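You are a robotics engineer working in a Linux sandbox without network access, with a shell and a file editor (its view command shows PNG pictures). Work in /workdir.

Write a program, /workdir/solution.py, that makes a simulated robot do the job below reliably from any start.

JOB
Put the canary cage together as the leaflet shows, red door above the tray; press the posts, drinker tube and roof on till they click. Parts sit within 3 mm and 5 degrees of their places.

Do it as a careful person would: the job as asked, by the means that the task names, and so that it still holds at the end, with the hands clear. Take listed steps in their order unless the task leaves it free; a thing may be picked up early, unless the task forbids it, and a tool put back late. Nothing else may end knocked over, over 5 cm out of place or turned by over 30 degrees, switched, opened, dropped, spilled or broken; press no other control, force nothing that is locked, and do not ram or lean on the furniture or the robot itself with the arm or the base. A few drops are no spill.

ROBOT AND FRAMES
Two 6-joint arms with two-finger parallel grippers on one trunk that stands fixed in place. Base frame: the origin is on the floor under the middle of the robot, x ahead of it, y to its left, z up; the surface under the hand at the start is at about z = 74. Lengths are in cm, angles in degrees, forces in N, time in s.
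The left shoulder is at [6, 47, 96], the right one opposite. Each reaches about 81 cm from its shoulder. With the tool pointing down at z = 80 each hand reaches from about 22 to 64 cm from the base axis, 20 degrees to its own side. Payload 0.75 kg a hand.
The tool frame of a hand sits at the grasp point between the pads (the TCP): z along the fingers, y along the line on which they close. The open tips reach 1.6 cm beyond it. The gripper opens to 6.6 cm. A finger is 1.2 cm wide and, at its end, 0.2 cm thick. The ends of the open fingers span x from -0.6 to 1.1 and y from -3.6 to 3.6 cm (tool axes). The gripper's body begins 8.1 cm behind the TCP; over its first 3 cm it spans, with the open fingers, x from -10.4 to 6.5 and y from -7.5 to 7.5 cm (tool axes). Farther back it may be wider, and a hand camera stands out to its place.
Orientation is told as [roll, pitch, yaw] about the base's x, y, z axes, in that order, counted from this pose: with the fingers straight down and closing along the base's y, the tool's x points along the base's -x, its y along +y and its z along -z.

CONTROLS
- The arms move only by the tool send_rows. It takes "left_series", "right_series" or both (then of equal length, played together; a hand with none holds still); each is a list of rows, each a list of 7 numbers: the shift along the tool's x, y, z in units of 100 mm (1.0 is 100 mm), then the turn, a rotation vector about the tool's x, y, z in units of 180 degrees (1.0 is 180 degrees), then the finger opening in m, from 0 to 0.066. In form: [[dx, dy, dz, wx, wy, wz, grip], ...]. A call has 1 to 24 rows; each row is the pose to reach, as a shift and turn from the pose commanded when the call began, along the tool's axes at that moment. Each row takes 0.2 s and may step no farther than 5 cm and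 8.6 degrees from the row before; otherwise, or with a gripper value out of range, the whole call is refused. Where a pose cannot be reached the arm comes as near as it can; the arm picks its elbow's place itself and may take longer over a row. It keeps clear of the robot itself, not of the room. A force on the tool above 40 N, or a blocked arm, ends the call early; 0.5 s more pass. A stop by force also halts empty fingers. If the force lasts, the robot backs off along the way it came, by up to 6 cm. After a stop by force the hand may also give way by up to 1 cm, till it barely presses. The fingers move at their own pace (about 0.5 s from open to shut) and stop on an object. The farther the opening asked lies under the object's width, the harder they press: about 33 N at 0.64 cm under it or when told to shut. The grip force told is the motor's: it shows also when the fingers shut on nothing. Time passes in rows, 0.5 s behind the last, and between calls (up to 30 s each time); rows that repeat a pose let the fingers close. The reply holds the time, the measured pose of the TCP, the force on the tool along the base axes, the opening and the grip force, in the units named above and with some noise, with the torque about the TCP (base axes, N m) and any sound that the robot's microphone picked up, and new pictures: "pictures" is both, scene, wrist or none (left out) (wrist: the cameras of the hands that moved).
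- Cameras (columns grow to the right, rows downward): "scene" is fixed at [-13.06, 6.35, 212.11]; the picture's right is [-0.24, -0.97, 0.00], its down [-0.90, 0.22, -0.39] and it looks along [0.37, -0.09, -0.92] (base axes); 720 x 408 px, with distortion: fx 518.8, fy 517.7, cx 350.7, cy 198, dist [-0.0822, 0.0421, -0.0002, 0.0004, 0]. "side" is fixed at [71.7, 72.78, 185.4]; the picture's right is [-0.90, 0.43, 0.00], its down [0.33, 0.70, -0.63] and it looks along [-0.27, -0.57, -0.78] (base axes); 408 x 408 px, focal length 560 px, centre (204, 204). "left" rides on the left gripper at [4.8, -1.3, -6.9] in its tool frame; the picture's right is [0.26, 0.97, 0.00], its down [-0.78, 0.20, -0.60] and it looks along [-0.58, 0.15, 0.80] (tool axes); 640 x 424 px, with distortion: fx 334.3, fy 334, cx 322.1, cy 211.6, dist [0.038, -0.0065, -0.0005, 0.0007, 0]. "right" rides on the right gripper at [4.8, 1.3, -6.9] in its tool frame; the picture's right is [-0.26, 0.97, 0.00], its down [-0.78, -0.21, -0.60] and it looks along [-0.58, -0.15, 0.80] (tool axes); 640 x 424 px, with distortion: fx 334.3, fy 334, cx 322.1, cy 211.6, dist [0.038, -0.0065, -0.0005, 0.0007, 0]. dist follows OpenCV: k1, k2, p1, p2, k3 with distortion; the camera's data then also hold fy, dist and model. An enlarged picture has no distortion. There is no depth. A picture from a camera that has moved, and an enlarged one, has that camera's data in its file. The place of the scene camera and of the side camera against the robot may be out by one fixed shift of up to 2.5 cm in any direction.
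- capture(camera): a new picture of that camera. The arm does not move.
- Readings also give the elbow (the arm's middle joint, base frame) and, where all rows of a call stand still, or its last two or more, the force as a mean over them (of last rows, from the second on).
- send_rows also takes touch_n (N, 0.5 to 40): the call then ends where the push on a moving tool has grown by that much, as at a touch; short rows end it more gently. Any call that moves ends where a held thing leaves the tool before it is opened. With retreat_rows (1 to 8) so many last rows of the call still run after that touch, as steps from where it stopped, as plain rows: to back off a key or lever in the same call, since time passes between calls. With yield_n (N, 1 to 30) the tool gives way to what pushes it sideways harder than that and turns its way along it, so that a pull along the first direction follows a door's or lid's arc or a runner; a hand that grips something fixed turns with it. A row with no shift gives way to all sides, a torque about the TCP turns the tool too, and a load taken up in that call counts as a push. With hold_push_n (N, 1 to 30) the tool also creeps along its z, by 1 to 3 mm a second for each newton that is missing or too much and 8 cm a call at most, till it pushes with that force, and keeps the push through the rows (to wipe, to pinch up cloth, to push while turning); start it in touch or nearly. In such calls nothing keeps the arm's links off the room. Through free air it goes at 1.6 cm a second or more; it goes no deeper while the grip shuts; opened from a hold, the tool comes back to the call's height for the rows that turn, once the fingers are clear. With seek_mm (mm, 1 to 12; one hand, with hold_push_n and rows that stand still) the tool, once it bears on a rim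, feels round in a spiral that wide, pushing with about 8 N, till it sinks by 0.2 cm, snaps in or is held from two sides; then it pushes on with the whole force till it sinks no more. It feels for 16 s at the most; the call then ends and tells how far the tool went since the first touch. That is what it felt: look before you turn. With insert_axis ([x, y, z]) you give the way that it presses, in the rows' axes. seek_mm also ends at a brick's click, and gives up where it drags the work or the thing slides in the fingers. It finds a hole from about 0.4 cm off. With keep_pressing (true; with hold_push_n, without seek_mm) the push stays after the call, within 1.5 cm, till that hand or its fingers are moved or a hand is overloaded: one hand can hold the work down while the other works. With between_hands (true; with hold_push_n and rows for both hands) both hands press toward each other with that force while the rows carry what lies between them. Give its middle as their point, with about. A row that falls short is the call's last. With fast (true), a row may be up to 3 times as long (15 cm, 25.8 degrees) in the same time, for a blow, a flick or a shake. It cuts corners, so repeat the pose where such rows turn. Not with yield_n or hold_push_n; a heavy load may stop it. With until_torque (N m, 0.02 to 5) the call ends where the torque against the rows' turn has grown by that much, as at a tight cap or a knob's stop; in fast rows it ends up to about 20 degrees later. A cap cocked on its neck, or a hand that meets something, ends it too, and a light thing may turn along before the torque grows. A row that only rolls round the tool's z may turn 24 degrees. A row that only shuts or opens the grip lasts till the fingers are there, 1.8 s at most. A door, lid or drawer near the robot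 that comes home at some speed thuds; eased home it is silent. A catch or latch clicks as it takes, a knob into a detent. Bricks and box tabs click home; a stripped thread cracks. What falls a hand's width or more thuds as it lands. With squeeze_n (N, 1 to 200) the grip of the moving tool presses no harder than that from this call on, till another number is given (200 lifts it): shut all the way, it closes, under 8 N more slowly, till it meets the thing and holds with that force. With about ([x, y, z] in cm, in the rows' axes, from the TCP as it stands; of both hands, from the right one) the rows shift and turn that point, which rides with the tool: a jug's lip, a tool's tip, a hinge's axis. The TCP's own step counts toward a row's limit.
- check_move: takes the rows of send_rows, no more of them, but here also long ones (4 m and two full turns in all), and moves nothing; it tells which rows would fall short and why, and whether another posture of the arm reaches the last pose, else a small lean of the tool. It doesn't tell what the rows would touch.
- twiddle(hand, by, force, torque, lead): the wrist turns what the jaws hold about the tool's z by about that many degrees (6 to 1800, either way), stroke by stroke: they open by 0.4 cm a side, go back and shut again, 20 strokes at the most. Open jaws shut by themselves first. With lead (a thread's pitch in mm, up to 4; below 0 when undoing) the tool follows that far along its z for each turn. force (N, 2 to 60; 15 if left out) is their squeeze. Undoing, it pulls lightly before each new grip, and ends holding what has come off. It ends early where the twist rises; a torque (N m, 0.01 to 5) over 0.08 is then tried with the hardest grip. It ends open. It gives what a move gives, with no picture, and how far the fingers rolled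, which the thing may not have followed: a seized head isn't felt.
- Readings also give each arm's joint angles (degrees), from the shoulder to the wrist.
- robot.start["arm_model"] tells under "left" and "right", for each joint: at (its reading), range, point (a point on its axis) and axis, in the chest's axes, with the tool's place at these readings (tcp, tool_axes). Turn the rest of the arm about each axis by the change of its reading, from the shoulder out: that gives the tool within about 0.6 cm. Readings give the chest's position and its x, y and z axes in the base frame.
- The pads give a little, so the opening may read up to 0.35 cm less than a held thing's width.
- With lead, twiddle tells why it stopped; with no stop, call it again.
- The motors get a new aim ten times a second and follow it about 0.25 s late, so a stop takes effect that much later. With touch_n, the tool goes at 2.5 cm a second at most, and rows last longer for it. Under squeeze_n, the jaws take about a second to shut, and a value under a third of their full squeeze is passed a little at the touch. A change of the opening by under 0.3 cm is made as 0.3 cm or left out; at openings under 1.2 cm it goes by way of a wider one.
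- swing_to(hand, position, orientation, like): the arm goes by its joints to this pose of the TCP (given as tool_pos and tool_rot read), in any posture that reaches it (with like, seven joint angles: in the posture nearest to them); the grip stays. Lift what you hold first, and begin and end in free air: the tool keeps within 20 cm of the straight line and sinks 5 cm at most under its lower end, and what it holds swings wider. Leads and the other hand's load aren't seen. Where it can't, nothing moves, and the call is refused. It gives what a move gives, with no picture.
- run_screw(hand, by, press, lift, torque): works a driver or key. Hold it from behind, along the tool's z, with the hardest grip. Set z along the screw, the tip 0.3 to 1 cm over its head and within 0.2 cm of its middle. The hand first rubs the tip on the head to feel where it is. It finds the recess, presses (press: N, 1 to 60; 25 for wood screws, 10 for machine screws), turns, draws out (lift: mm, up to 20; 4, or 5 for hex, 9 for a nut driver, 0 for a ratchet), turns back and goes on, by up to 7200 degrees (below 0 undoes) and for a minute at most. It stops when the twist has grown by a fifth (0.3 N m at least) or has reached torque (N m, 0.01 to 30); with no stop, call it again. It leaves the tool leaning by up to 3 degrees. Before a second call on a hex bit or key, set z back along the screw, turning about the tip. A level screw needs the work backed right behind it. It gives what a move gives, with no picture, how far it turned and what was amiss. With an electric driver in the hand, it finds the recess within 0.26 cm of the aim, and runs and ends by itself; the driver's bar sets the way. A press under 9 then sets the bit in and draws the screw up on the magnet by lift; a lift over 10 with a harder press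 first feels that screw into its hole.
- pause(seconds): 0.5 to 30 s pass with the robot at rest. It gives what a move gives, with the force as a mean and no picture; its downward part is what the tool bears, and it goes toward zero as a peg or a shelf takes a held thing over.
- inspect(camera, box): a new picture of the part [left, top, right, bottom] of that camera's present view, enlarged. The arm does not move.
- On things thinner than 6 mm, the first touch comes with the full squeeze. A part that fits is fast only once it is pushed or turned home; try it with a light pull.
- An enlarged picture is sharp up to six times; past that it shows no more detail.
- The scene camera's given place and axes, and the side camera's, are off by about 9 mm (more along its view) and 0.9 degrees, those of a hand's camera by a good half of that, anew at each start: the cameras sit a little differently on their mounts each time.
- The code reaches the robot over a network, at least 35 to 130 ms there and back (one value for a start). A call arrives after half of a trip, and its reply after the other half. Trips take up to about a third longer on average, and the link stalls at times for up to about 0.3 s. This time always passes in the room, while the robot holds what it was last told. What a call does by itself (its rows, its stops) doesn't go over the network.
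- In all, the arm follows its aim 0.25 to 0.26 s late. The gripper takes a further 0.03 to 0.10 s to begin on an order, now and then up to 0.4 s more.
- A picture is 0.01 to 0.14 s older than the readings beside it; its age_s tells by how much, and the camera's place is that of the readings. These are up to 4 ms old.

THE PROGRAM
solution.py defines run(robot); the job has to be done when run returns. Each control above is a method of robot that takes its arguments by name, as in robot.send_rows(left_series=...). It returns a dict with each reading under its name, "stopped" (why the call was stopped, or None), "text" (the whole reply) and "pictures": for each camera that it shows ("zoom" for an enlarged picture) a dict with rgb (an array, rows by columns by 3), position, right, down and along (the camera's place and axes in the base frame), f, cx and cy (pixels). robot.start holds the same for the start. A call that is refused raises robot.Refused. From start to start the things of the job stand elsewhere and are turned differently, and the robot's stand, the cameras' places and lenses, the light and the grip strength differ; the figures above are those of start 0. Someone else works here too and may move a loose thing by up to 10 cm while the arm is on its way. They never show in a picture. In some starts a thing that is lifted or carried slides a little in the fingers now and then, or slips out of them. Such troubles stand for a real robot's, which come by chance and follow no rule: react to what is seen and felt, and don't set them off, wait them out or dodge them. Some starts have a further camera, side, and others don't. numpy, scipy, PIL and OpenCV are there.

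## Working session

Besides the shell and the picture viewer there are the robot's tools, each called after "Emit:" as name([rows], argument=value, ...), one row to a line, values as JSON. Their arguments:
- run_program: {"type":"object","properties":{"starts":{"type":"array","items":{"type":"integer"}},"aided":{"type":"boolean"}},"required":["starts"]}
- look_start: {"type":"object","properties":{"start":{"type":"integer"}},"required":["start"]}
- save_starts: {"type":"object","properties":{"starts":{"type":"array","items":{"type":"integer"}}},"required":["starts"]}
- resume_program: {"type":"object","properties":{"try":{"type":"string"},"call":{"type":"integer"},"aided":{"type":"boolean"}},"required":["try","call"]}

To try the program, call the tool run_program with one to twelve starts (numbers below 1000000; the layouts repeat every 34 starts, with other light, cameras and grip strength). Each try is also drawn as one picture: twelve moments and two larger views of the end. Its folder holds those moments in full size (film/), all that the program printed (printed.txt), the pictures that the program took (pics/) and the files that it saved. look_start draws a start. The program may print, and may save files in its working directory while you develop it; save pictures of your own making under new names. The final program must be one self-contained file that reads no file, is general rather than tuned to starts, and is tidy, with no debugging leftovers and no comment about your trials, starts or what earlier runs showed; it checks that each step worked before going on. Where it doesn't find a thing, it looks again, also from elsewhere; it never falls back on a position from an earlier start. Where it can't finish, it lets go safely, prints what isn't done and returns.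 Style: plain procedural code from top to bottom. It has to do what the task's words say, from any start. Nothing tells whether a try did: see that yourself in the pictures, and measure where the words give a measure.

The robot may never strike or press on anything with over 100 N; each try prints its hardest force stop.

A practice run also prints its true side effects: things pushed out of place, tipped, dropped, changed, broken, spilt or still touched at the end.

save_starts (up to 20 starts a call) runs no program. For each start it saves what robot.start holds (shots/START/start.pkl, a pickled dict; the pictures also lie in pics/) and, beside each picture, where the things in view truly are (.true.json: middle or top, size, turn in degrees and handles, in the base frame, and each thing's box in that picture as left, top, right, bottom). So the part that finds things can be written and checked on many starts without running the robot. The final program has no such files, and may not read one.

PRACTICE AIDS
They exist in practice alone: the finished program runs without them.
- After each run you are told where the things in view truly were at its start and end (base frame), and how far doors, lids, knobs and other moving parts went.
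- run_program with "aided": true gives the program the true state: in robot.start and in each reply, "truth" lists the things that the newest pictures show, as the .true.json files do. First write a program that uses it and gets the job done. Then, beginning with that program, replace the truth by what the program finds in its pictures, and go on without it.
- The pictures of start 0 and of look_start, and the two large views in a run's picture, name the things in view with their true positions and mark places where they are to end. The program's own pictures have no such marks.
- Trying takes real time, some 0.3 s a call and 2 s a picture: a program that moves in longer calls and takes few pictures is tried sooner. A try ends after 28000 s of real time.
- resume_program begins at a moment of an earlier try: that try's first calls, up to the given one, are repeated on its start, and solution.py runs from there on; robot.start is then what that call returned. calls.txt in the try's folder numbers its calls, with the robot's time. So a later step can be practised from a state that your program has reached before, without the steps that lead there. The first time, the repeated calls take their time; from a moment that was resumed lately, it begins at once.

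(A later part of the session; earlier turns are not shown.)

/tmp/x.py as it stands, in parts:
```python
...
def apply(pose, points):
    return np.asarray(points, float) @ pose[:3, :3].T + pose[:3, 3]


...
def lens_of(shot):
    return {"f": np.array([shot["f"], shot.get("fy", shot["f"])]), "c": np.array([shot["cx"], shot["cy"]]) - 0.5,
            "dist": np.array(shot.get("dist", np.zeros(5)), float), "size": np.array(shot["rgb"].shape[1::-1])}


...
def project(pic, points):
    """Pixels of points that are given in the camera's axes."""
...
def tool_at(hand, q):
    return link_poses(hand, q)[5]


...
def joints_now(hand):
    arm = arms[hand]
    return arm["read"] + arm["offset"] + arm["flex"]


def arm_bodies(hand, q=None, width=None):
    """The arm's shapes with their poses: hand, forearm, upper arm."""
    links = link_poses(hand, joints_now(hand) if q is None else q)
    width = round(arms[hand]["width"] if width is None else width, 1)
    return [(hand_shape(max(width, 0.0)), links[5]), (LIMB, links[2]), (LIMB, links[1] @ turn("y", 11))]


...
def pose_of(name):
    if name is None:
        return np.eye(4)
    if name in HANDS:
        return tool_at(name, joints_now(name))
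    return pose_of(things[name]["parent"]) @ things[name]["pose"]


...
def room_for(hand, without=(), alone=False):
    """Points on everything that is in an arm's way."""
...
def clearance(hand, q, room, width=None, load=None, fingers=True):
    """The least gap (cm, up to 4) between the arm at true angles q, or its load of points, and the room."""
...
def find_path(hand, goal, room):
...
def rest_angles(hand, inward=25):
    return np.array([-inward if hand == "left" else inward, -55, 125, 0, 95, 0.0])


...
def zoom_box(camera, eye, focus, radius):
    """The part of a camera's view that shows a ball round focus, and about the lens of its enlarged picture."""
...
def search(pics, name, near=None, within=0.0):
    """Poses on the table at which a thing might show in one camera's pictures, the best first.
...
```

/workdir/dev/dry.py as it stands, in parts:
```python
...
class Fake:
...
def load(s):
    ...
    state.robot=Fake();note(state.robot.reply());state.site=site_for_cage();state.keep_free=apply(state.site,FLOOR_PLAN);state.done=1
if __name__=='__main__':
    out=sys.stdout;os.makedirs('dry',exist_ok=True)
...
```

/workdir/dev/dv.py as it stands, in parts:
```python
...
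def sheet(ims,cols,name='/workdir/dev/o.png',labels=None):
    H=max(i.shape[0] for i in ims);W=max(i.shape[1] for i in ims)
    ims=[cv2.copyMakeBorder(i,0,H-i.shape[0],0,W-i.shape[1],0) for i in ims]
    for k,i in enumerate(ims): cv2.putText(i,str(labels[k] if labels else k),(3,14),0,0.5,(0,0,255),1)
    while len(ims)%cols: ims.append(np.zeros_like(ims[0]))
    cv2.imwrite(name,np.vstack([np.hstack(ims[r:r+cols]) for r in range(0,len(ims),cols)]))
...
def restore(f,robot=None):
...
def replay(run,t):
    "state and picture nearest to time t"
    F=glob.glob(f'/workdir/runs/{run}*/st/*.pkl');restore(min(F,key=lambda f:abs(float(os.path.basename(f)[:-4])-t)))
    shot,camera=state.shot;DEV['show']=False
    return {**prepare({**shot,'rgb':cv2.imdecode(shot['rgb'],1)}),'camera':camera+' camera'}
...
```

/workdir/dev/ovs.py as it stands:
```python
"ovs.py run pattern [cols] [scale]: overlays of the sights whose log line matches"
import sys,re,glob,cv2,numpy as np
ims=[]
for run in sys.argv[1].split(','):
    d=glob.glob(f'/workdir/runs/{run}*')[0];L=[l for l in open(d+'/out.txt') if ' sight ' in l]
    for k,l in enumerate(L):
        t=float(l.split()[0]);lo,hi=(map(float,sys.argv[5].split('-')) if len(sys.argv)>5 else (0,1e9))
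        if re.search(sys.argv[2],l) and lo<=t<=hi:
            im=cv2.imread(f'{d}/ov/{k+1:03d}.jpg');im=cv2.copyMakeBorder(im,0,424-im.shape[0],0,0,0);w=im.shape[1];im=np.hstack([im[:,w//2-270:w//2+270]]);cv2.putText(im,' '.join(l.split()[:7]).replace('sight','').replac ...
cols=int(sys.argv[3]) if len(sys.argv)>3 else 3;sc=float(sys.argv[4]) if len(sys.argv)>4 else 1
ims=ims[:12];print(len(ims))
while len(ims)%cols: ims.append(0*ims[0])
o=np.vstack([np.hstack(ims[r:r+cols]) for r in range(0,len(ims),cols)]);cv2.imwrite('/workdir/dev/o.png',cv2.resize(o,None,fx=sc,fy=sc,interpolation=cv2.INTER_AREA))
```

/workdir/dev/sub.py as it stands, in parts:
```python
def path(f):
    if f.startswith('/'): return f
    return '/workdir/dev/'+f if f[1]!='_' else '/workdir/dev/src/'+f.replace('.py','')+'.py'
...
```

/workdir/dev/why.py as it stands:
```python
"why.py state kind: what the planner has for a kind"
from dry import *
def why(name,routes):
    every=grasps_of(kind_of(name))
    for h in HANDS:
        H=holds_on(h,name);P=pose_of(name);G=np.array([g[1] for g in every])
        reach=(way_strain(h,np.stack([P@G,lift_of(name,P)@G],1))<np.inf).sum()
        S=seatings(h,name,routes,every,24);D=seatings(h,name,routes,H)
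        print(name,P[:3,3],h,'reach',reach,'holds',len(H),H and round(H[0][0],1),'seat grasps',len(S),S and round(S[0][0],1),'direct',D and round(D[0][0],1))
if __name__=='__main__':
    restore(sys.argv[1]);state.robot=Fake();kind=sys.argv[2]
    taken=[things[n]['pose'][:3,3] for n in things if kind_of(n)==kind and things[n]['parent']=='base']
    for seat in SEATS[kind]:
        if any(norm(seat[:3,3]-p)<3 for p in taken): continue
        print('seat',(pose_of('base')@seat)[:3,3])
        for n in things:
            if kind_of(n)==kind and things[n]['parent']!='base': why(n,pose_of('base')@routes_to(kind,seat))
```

```bash
cd /workdir/dev; grep -nE "feeder 1" /workdir/runs/031_start8/out.txt | sed -E 's/np\.(float64|int64)\(([^)]*)\)/\2/g; s/([0-9]\.[0-9]{2})[0-9]+/\1/g; s/ +/ /g' | cut -c1-150 | head -24; python - <<'E'
from why import *
restore('/workdir/runs/031_start8/fail.pkl');print([t for t in DEV['truth'] if 'feeder' in t['name']],pose_of('feeder 1'))
E
python ovs.py 031_start8 "feeder 1" 4 0.6 0-1200
```

```text
15: 13.8 spot scene feeder 1 [0.8]
16: 13.8 sight scene camera feeder 1: share 0.81 d2 2.3 [-0.08 0.31 -0.81 0.19 -0.05 -0.05]
17: 13.8 votes feeder 1 178
50: 84.9 sight scene camera feeder 1: share 0.81 d2 0.8 [-0.05 0.22 -0.29 0.02 -0.05 0.09]
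51: 84.9 votes feeder 1 243
176: 308.5 sight scene camera feeder 1: share 0.75 d2 0.6 [-0.06 0.24 -0.33 0.03 -0.02 0.02]
177: 308.5 votes feeder 1 316
225: 400.7 sight scene camera feeder 1: share 0.78 d2 0.5 [-0.04 0.19 -0.26 0.04 -0.04 0.09]
226: 400.7 votes feeder 1 384
265: 460.3 wider feeder 1: share 0.00 -> 0.00 d2 0
266: 460.3 sight scene camera feeder 1: share 0.00 d2 0.0 [ 0. -0.01 0.01 -0. 0. -0. ]
274: 460.3 wider feeder 1: share 0.00 -> 0.00 d2 0
275: 460.3 sight scene camera feeder 1: share 0.00 d2 0.0 [ 0. -0. 0. -0. 0. 0.]
276: 477.3 spot scene feeder 1 [0.43, 0.08, 0.06, 0.06]
277: 477.3 sight scene camera feeder 1: share 0.19 d2 1.3 [ 0.02 3.91 -0.38 -3.44 -0.13 -0.04]
313: 536.4 sight scene camera feeder 1: share 0.52 d2 3.0 [-0.83 3.36 -0.25 -3.65 0.17 -0.09]
314: 536.4 votes feeder 1 -13
350: 592.0 sight scene camera feeder 1: share 0.55 d2 3.5 [ 0.81 -0.56 -0.08 0.64 -0.15 -0.12]
351: 592.0 votes feeder 1 18
380: 635.8 sight scene camera feeder 1: share 0.58 d2 3.3 [ 0.72 -0.48 -0.06 0.2 -0.03 -0.13]
381: 635.8 votes feeder 1 36
415: 664.7 sight scene camera feeder 1: share 0.60 d2 2.2 [ 0.68 -0.48 -0.08 -0.09 -0.01 -0.13]
416: 664.7 votes feeder 1 53
454: 705.3 sight scene camera feeder 1: share 0.58 d2 2.9 [ 0.94 -0.67 -0.13 -0.06 -0.1 -0.11]
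[{'name': 'seed feeder', 'centre': [29.9, -63.2, 76.0], 'size': [4.4, 4.0, 4.0], 'yaw': -179.0, 'tilt': 0, 'foot_top_z': [74.0, 78.0]}, {'name': 'seed feeder', 'centre': [36.5, 9.0, 81.9], 'size': [4.4, 4.0, 4.0], 'yaw': 171.0, 'tilt': 2, 'foot_top_z': [79.8, 83.9]}] [[  0.     0.11   0.99  27.46]
 [  0.01  -0.99   0.11 -63.41]
 [  1.     0.01  -0.01  76.28]
 [  0.     0.     0.     1.  ]]
12
```

View /workdir/dev/o.png

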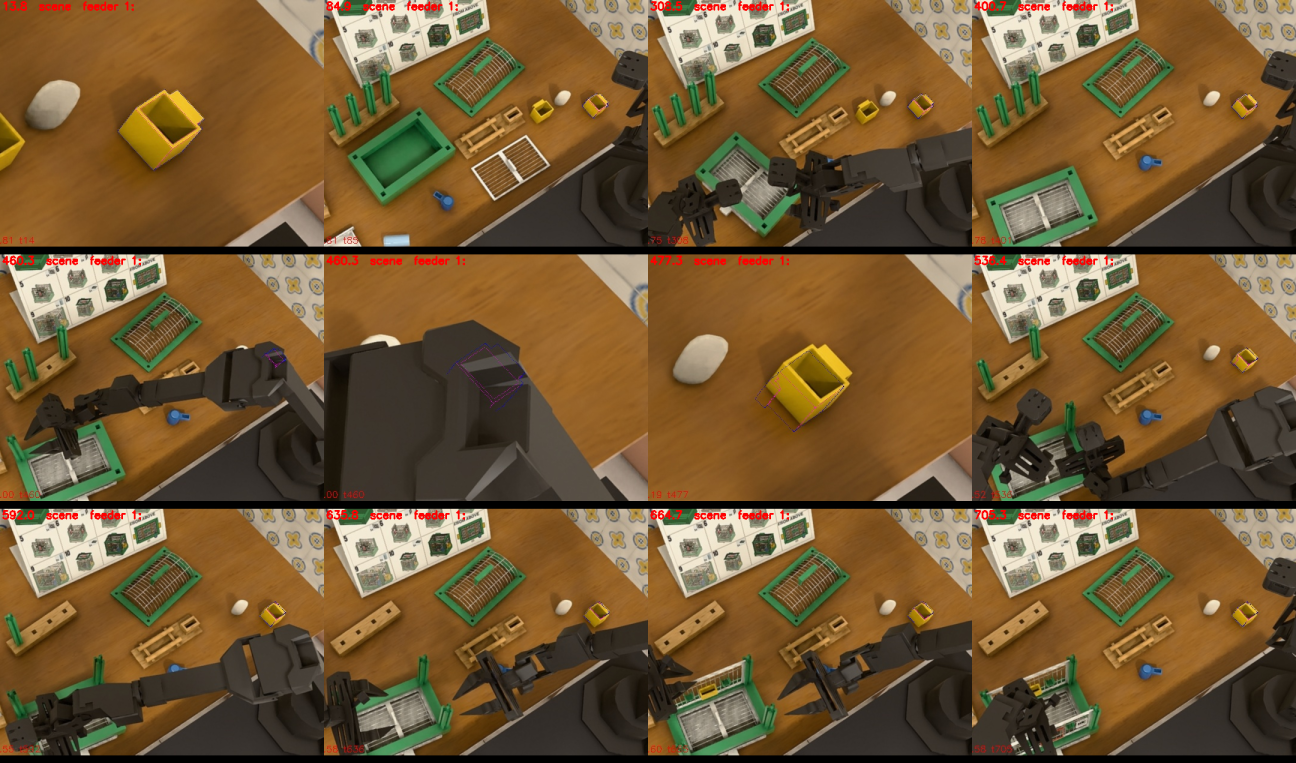

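```bash
cd /workdir/dev; cat > armov.py <<'E'
from dv import *
def wire(pic,bodies,im):
    eye=inv(pose_of(pic['camera']))
    for shape,pose in bodies:
        for s in shape['solids']:
            p=apply(eye@pose,s['points'])
            if (p[:,2]<1).any(): continue
            px=project(pic,p).astype('i4');cv2.polylines(im,[cv2.convexHull(px)],True,(0,255,255),1)
    return im
if __name__=='__main__':
    ims=[]
    for a in sys.argv[1:]:
        run,t=a.split(':');F=sorted(glob.glob(f'/workdir/runs/{run}/st/*.pkl'),key=lambda f:abs(float(os.path.basename(f)[:-4])-float(t)))
        pic=replay(run+'/../'+run,float(os.path.basename(F[0])[:-4]))
        im=np.clip((pic['rgb'][:,:,::-1]/255)**.6*255,0,255).astype('u1').copy()
        ims.append(wire(pic,arm_bodies('left')+arm_bodies('right'),im))
    sheet(ims,2)
E
ls /workdir/runs/031_start8/pics | sed -n '1,3p;60,64p'; python - <<'E'
from dv import *
for run in ('031_start8','031_start22'):
  o=[]
  for f in sorted(glob.glob(f'/workdir/runs/{run}/st/*.pkl')):
    D=pickle.load(open(f,'rb'));s,c=D['state']['shot']
    if c=='scene' and s['f']<1300: o.append(os.path.basename(f)[:-4].lstrip('0'))
  print(run,o)
E
```

```text
000_left.json
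000_left.png
000_right.json
057_right.png
064_right.json
064_right.png
068_right.json
068_right.png
031_start8 ['84.9', '123.0', '308.5', '400.7', '536.4', '592.0', '635.8', '664.7', '705.3', '784.9', '820.0', '882.9', '929.4', '993.8', '1090.3', '1152.2', '1168.5']
031_start22 ['98.3', '134.5', '267.2', '309.4', '409.5', '452.9', '492.4', '535.8', '574.3', '601.0', '638.8', '672.5', '746.9', '797.9', '862.9', '892.2', '914.9', '1001.7', '1051.1', '1087.5']
```

```bash
cd /workdir/dev; cat > armov.py <<'E'
from dv import *
def wire(pic,bodies,im):
    eye=inv(pose_of(pic['camera']))
    for shape,pose in bodies:
        for s in shape['solids']:
            p=apply(eye@pose,s['points'])
            if (p[:,2]<1).any(): continue
            px=project(pic,p).astype('i4');cv2.polylines(im,[cv2.convexHull(px)],True,(0,255,255),1)
    return im
if __name__=='__main__':
    ims=[]
    for a in sys.argv[1:]:
        run,t,k=a.split(':');d=f'/workdir/runs/{run}'
        F=sorted(glob.glob(d+'/st/*.pkl'),key=lambda f:abs(float(os.path.basename(f)[:-4])-float(t)));restore(F[0])
        ns=[int(l.split()[0]) for l in open(d+'/calls.txt') if abs(float(l.split()[1])-float(t))<.3 and 'inspect' in l]
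        f=glob.glob(d+'/pics/%03d_*.json'%ns[int(k)])[0];J=json.load(open(f));rgb=cv2.imread(f[:-4]+'png')
        pic={**lens_of({**J,'rgb':rgb}),'camera':'scene camera'}
        im=np.clip((rgb/255)**.6*255,0,255).astype('u1').copy()
        ims.append(wire(pic,arm_bodies('left')+arm_bodies('right'),im))
    sheet(ims,2)
E
python armov.py 031_start8:460.3:0 031_start8:536.4:0 031_start8:592.0:0 031_start8:635.8:0 031_start8:820.0:1 031_start22:601.0:1
```

```text
Traceback (most recent call last):
  File "/workdir/dev/armov.py", line 16, in <module>
    f=glob.glob(d+'/pics/%03d_*.json'%ns[int(k)])[0];J=json.load(open(f));rgb=cv2.imread(f[:-4]+'png')
      ~~~~~~~~~~~~~~~~~~~~~~~~~~~~~~~~~~~~~~~~~~~^^^
IndexError: list index out of range
```

View /workdir/dev/o.png

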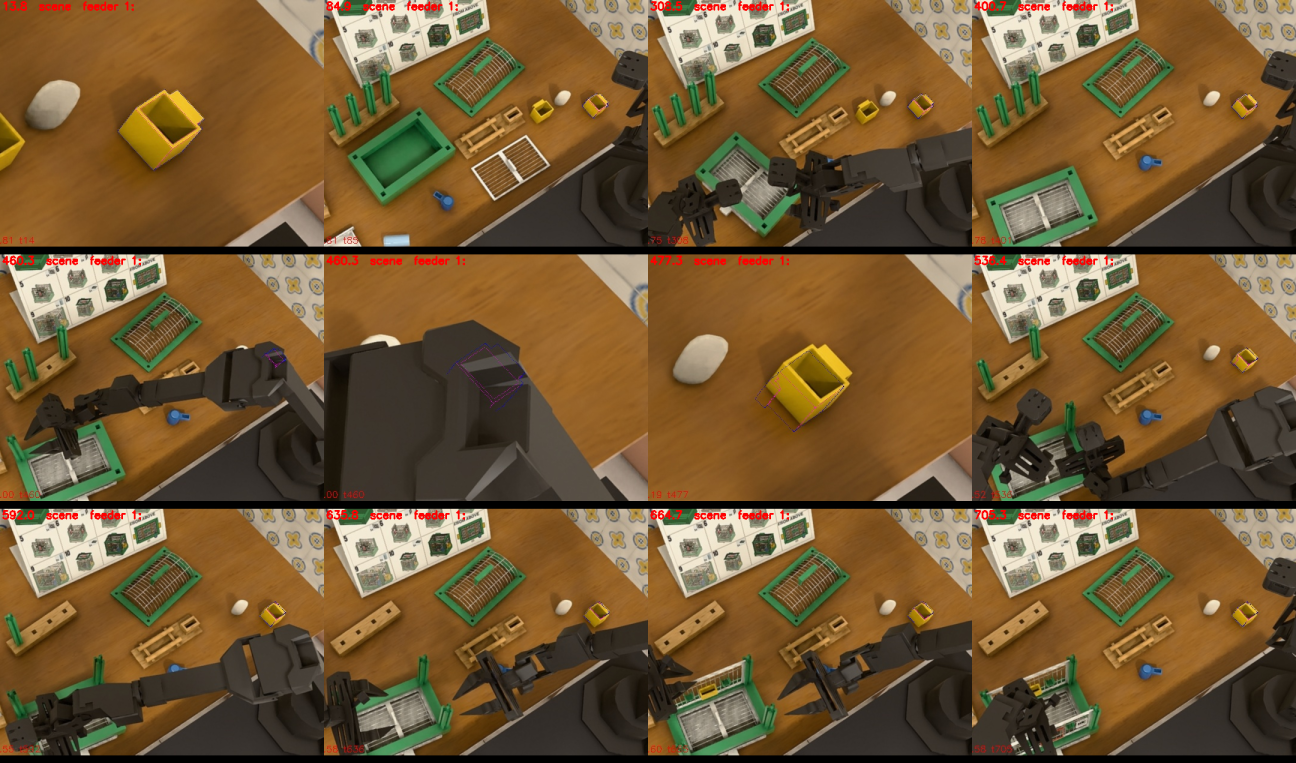

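```bash
cd /workdir/dev; cat > armov.py <<'E'
from dv import *
def wire(pic,bodies,im):
    eye=inv(pose_of(pic['camera']))
    for shape,pose in bodies:
        for s in shape['solids']:
            p=apply(eye@pose,s['points'])
            if (p[:,2]<1).any(): continue
            px=project(pic,p).astype('i4');cv2.polylines(im,[cv2.convexHull(px)],True,(0,255,255),1)
    return im
if __name__=='__main__':
    ims=[]
    for a in sys.argv[1:]:
        run,t,k=a.split(':');d=f'/workdir/runs/{run}'
        F=sorted(glob.glob(d+'/st/*.pkl'),key=lambda f:abs(float(os.path.basename(f)[:-4])-float(t)));restore(F[0])
        L=[l for l in open(d+'/out.txt') if ' sight ' in l]
        n=[i for i,l in enumerate(L) if l.split()[0]==t and ('roof' if k=='0' else 'base') in l][0]
        rgb=cv2.imread(f'{d}/ov/{n+1:03d}.jpg')
        pic={**zoom_box('scene',pose_of('scene camera'),(42,-35 if k=='0' else 20,TABLE),32)[1],'camera':'scene camera'}
        im=np.clip((rgb/255)**.6*255,0,255).astype('u1').copy()
        ims.append(wire(pic,arm_bodies('left')+arm_bodies('right'),im))
    sheet(ims,2)
E
python armov.py 031_start8:460.3:0 031_start8:536.4:0 031_start8:592.0:0 031_start8:635.8:0 031_start8:820.0:1 031_start22:601.0:1
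```

```text
(no output)
```

View /workdir/dev/o.png

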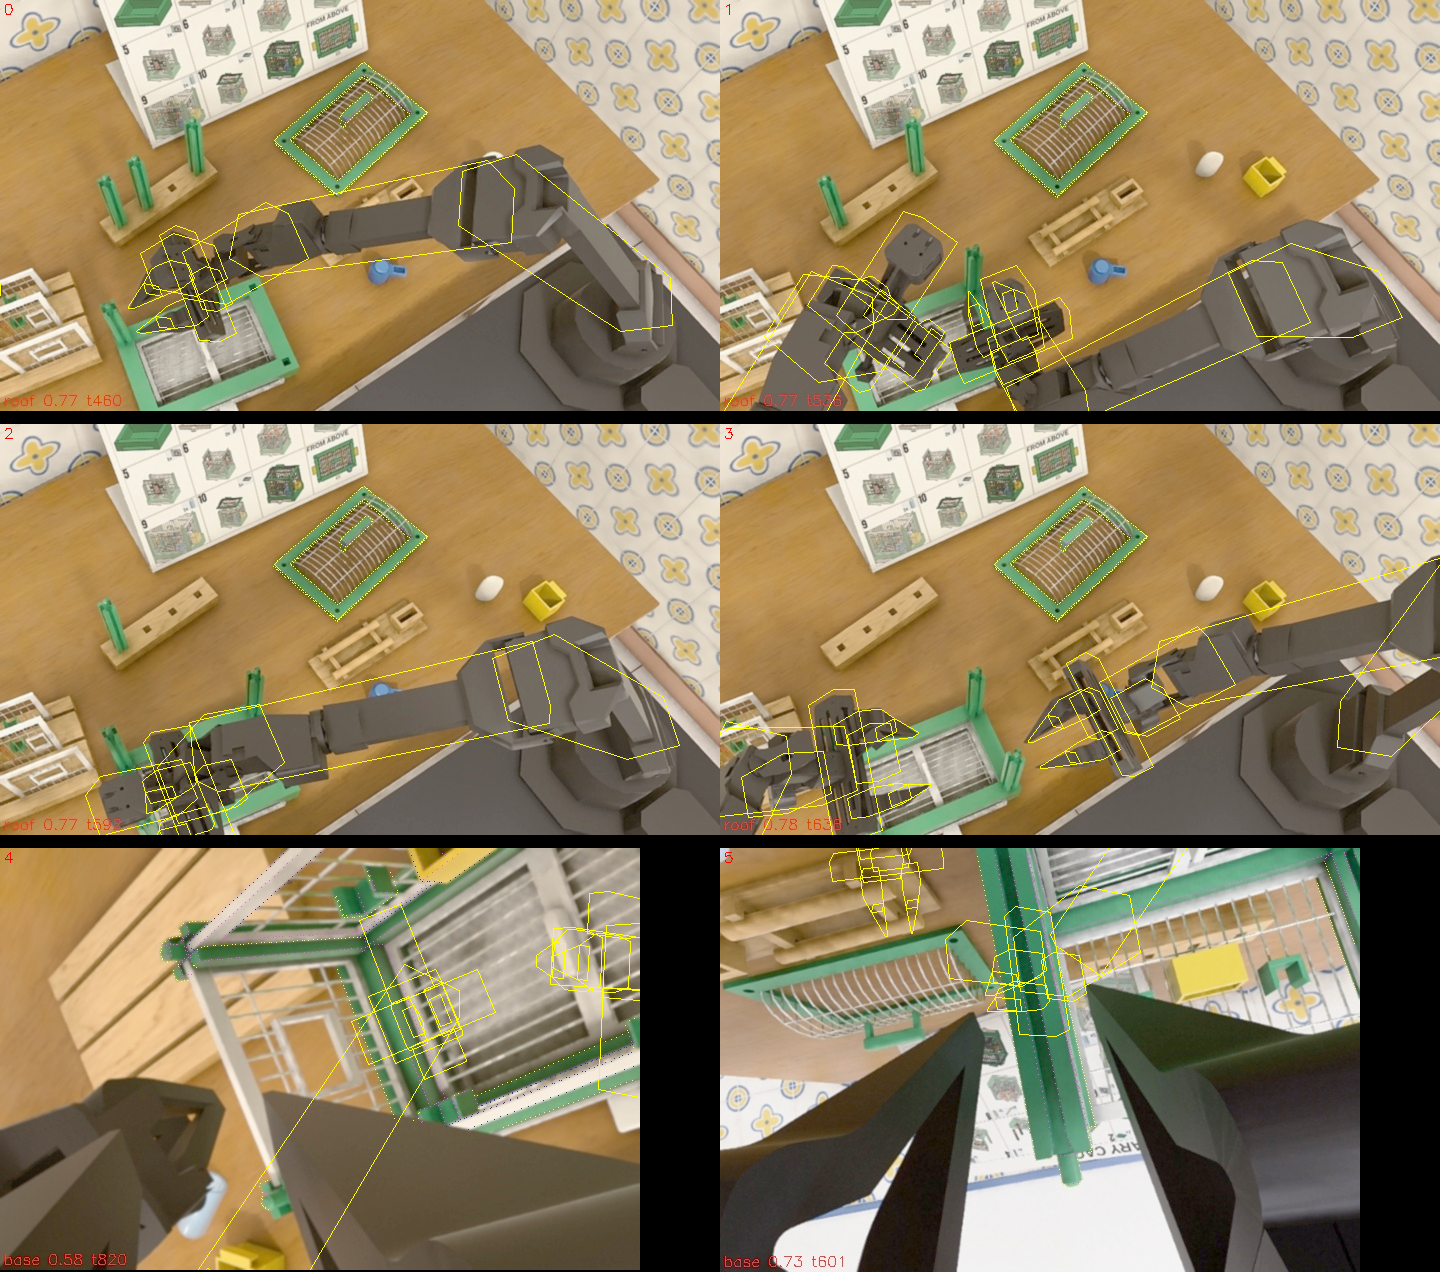

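```bash
cd /workdir/dev; awk '$2>700 && $2<748' /workdir/runs/031_start22/calls.txt; cat dry.py | head -60; ls /workdir/runs/031_start22/cp | sed -n 22,30p
```

```text
352 703.2 s send_rows
353 703.2 s capture
354 704.5 s send_rows
355 704.6 s capture
356 704.9 s inspect
357 717.7 s send_rows
358 718.7 s send_rows
359 734.6 s send_rows
360 737.0 s swing_to
361 742.5 s send_rows
362 746.9 s send_rows
363 746.9 s inspect
364 747.2 s inspect
"kinematic dry run of the whole job with a perfect robot and no pictures"
import dv,traceback
from dv import *
class Fake:
    class Refused(Exception): pass
    def __init__(s): s.t=0;s.q={h:arms[h]['read'].copy() for h in HANDS};s.w={h:6.6 for h in HANDS};s.next=0
    def reply(s):
        r={'t':s.t,'stopped':None,'text':'heard: snap'}
        for h in HANDS:
            p=tool_at(h,s.q[h])@DOWN;sg=np.where([1,0,0,1,0,1],-1 if h=='left' else 1,1)
            r.update({h+'_tool_pos':p[:3,3],h+'_tool_rot':Rotation.from_matrix(p[:3,:3]).as_euler('xyz',degrees=True),h+'_joint angles':np.insert(s.q[h]*sg,2,0),h+'_gripper_width':s.w[h],h+'_ft_force':[0,0,0]})
        return r
    def swing_to(s,**k): return s.reply()
def follow(hand,path,free=True,press=None,hold=0,**o):
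    r=state.robot;r.q[hand]=path[-1]-arms[hand]['offset'];arms[hand]['flex']*=0;r.t+=.2*len(path)+.8;r.w[hand]=arms[hand]['span'] if arms[hand]['holds'] else arms[hand]['grip'];note(r.reply());return True
def set_grip(hand,width,rows=3,**o):
    r=state.robot;r.w[hand]=sys._getframe(1).f_locals['width'] if width==0 else width;arms[hand]['grip']=width;r.t+=1.5;note(r.reply())
def measure(names,*a,**k): return {n:[True] for n in names}
dv.find_again=None
dv.check_table=lambda:None;dv.follow=follow;dv.set_grip=set_grip;dv.measure=measure;dv.sight=lambda *a,**k:True;dv.take_picture=lambda *a,**k:None;dv.checkpoint=lambda t:None
def distance_to(name,points): return plan_of(name).query(points[:,:2])[0].min()
def truth_of(s):
    tr=[]
    for cam in('scene','side','left','right'):
        f=f'/workdir/shots/{s}/pics/000_{cam}.true.json'
        if os.path.exists(f):
            t2=json.load(open(f));t2=t2 if isinstance(t2,list) else t2['things']
            tr+=[t for t in t2 if not any(t['name']==u['name'] and norm(np.subtract(t['centre'],u['centre']))<.5 for u in tr)]
    return tr
def load(s):
    F=sorted(glob.glob(f'/workdir/runs/02[6-9]_start{s}/cp/*_s1.pkl')+glob.glob(f'/workdir/runs/0[3-9]?_start{s}/cp/*_s1.pkl'))
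    if F:
        restore(F[-1]);state.robot=Fake();note(state.robot.reply())
        top=(state.table>0).astype('u1');cells=np.vstack([np.argwhere(top),*(cells_of(apply(pose_of(n),things[n]['shape']['corners'])) for n in loose(things))])
        state.table=cv2.distanceTransform(cv2.fillConvexPoly(top,cv2.convexHull(cells[:,::-1].astype('i4')),1),cv2.DIST_L2,5)*CELL
        return
    st=pickle.load(open(f'/workdir/shots/{s}/start.pkl','rb'));begin(SimpleNamespace(start=st));pic={**prepare(st['pictures']['scene']),'camera':'scene camera'}
    seen={n:search([pic],n) for n in('roof','tube')};map_table([pic]);TB=state.table,state.clutter
    restore(glob.glob('/workdir/runs/017_start0/cp/*')[0]);tr=truth_of(s);by=lambda n:[t for t in tr if t['name']==n];cov=spread(.1,.5)
    rng=np.random.default_rng(s)
    for h in HANDS: arms[h]['offset']=rng.normal(size=6)*[1,.5,.5,2,2,2]
    def put(n,t): put_thing(n,None,shift(*t['centre'])@turn('z',t['yaw'])@shift(*-middle_of(SHAPES[kind_of(n)])),cov)
    for n,k in(('base','cage base'),('tray','dirt tray'),('grille','floor grille'),('cuttlebone','cuttlebone'),('foot','drinker foot')): put(n,by(k)[0])
    for i,t in enumerate(by('seed feeder')): put(f'feeder {i+1}',t)
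    d=by('door panel')[0];put_thing('panel rack',None,shift(*d['centre'][:2],74)@turn('z',d['yaw'])@shift(0,-.7,0),cov)
    p=by('perch');put_thing('perch rack',None,shift(*np.mean([t['centre'][:2] for t in p],0),74)@turn('z',p[0]['yaw']),cov)
    p=by('corner post');a,b=np.array(p[0]['centre']),np.array(p[1]['centre']);u=(b-a)/norm(b-a)
    put_thing('post rack',None,shift(*(a+7.5*u)[:2],74)@turn('z',np.degrees(np.arctan2(u[1],u[0]))-90),cov)
    for r in RACKED:
        for n,pl in RACKED[r].items(): put_thing(n,r,pl,cov)
    F=glob.glob(f'/workdir/runs/*_start{s}/cp/*_s1.pkl');known={}
    if F: D=pickle.load(open(F[0],'rb'));known={n:D['things'][n]['pose'] for n in('roof','tube')}
    for n,lo,hi in(('roof',(50,-45),(58,-30)),('tube',(by('floor grille')[0]['centre'][0]-4,-15),(by('floor grille')[0]['centre'][0]+4,12))):
        if n in known: put_thing(n,None,known[n],cov);continue
        best=[];cand=[P for P in seen[n] if P[0,3]<66 and abs(P[1,3])<65][:2]
        for k in range(150):
            things[n]['pose']=P=cand[k] if k<len(cand) else shift(*rng.uniform(lo,hi),74)@turn('z',rng.uniform(0,360) if n=='tube' else rng.normal(-90,8))@rests_of(n)[0]
            pts=apply(P,SHAPES[n]['cloud']);dd=min(distance_to(o,pts) for o in loose(things) if o!=n);best.append((min(dd,3.5)+9*(k<len(cand) and dd>1),-len(best),P))
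            if dd>3.5 or best[-1][0]>9: break
        things[n]['pose']=max(best)[2]
00638.8_s12.pkl
00672.5_trouble.pkl
00717.7_trouble.pkl
00734.6_trouble.pkl
00777.0_heldendpanel1.pkl
00797.9_s13.pkl
00823.5_heldendpanel2.pkl
00855.6_trouble.pkl
00862.9_heldendpanel2.pkl
```

```bash
cd /workdir/dev; python - <<'E'
from dry import *
import time
for f in ('st/00704.5.pkl','cp/00717.7_trouble.pkl','cp/00672.5_trouble.pkl','cp/01051.1_trouble.pkl'):
    restore('/workdir/runs/031_start22/'+f);state.robot=Fake()
    h='right';room=room_for(h);g=rest_angles(h);t=time.time()
    print(f,joints_now(h),'now',clearance(h,joints_now(h),room),'goal',clearance(h,g,room),find_path(h,g,room),time.time()-t)
    print(pose_of('left')[:3,3],pose_of('left')[:3,2],pose_of('right')[:3,3],pose_of('right')[:3,2],tool_at(h,g)[:3,3], len(arms['left']['needs']))
E
```

```text
st/00704.5.pkl [  93.92   53.47   81.23 -123.7   104.66  136.63] now 0.2175958159119915 goal 4.0 None 9.050727605819702
[ 22.27   8.07 105.72] [ 0.76  0.28 -0.59] [18.44  6.93 99.12] [0.79 0.25 0.56] [ 17.09 -41.83 109.06] 0
cp/00717.7_trouble.pkl [  94.61   45.9    84.88 -124.77  110.41  136.7 ] now -0.03982548456253232 goal 4.0 [array([  98.27,   48.87,   84.93, -121.87,  114.34,  137.83]), array([ 135.54,   38.85,   91.61, -125.05,  120.  ,  133.45]), array([ 25., -55., 125.,   0.,  95.,   0.])] 6.498637437820435
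[ 21.51   7.29 106.35] [ 0.77  0.23 -0.59] [ 17.32   4.21 105.63] [0.76 0.15 0.63] [ 17.09 -41.83 109.06] 0
cp/00672.5_trouble.pkl [ 24.24 -55.38 125.54   0.08  95.07  -0.23] now 4.0 goal 4.0 [array([ 25., -55., 125.,   0.,  95.,   0.])] 0.014228582382202148
[ 22.05   7.77 105.86] [ 0.76  0.27 -0.58] [ 16.97 -42.03 108.82] [ 0.23  0.11 -0.97] [ 17.09 -41.83 109.06] 0
cp/01051.1_trouble.pkl [  78.76   41.98   60.63  -79.85   64.81 -129.37] now 1.4653082797741643 goal 4.0 [array([  82.66,   38.19,   65.58,  -79.74,   68.34, -127.4 ]), array([ 25. , -65. , 127.5,   0. , 102.5,   0. ]), array([ 25., -55., 125.,   0.,  95.,   0.])] 3.9810781478881836
[ 17.24  41.7  108.4 ] [ 0.24 -0.12 -0.96] [ 35.44   9.76 102.76] [ 0.95  0.2  -0.25] [ 17.09 -41.83 109.06] 6
```

```bash
cd /workdir/dev; python - <<'E'
import glob,re,numpy as np
for f in sorted(glob.glob('/workdir/runs/0[23][0-9]_start*/out.txt')):
    if int(f.split('/')[3][:3])<27: continue
    L=open(f).read().split('\n')
    for i,l in enumerate(L):
        m=re.search(r'wider (.*): share ([\d.]+) -> ([\d.]+) d2 (\d+)',l)
        if m:
            a,b,d=float(m[2]),float(m[3]),int(m[4]);n=re.search(r'sight (\w+) camera .*share ([\d.]+) d2 ([\d.]+) \[(.*)\]',L[i+1])
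            if n and abs(float(n[2])-b)<.006 and b>.45 and b-a<.16 and b>a+.06 and d<20:
                c=np.array(n[4].split(),float);print(f.split('/')[3][:12],l.split()[0],n[1],m[1],a,b,d,np.round(c,1))
E
```

```text
027_start27 365.8 right tray 0.46 0.55 5 [ 0.  -0.1  0.5 -1.2  0.1 -0.4]
027_start32 391.6 left tray 0.5 0.57 0 [ 0.  -0.1 -0.2 -5.   0.  -0.7]
027_start32 616.5 left post rack 0.49 0.57 4 [-0.   1.2  0.   0.1  0.   0. ]
031_start18 216.5 right tray 0.44 0.53 6 [0.  0.  0.5 1.2 3.7 0.2]
031_start22 662.9 left end panel 1 0.47 0.55 0 [ 1.9 -0.2  1.1 -1.2 -8.6  0.9]
031_start32 220.2 left tray 0.49 0.56 0 [ 0.  -0.  -0.2 -4.3  0.  -0.7]
031_start32 236.8 right tray 0.46 0.59 1 [-0.1 -0.4 -0.3  1.8  1.1 -0.9]
031_start32 569.6 scene clip panel 0.43 0.57 2 [ 0.   0.3  0.2  1.  -0.1  0.2]
031_start7 724.0 right end panel 1 0.47 0.57 1 [ 0.3  0.   0.   0.3 -1.4 -0.3]
031_start7 733.4 right end panel 1 0.46 0.56 1 [ 0.4 -0.  -0.  -0.2 -5.1 -0.6]
031_start8 568.3 left post 1 0.41 0.55 0 [-0.   0.1 -0.1 -0.5 -0.1  2.4]
031_start8 929.4 scene feeder 1 0.33 0.48 3 [-0.   0.5  0.3  5.8  0.  -0. ]
```

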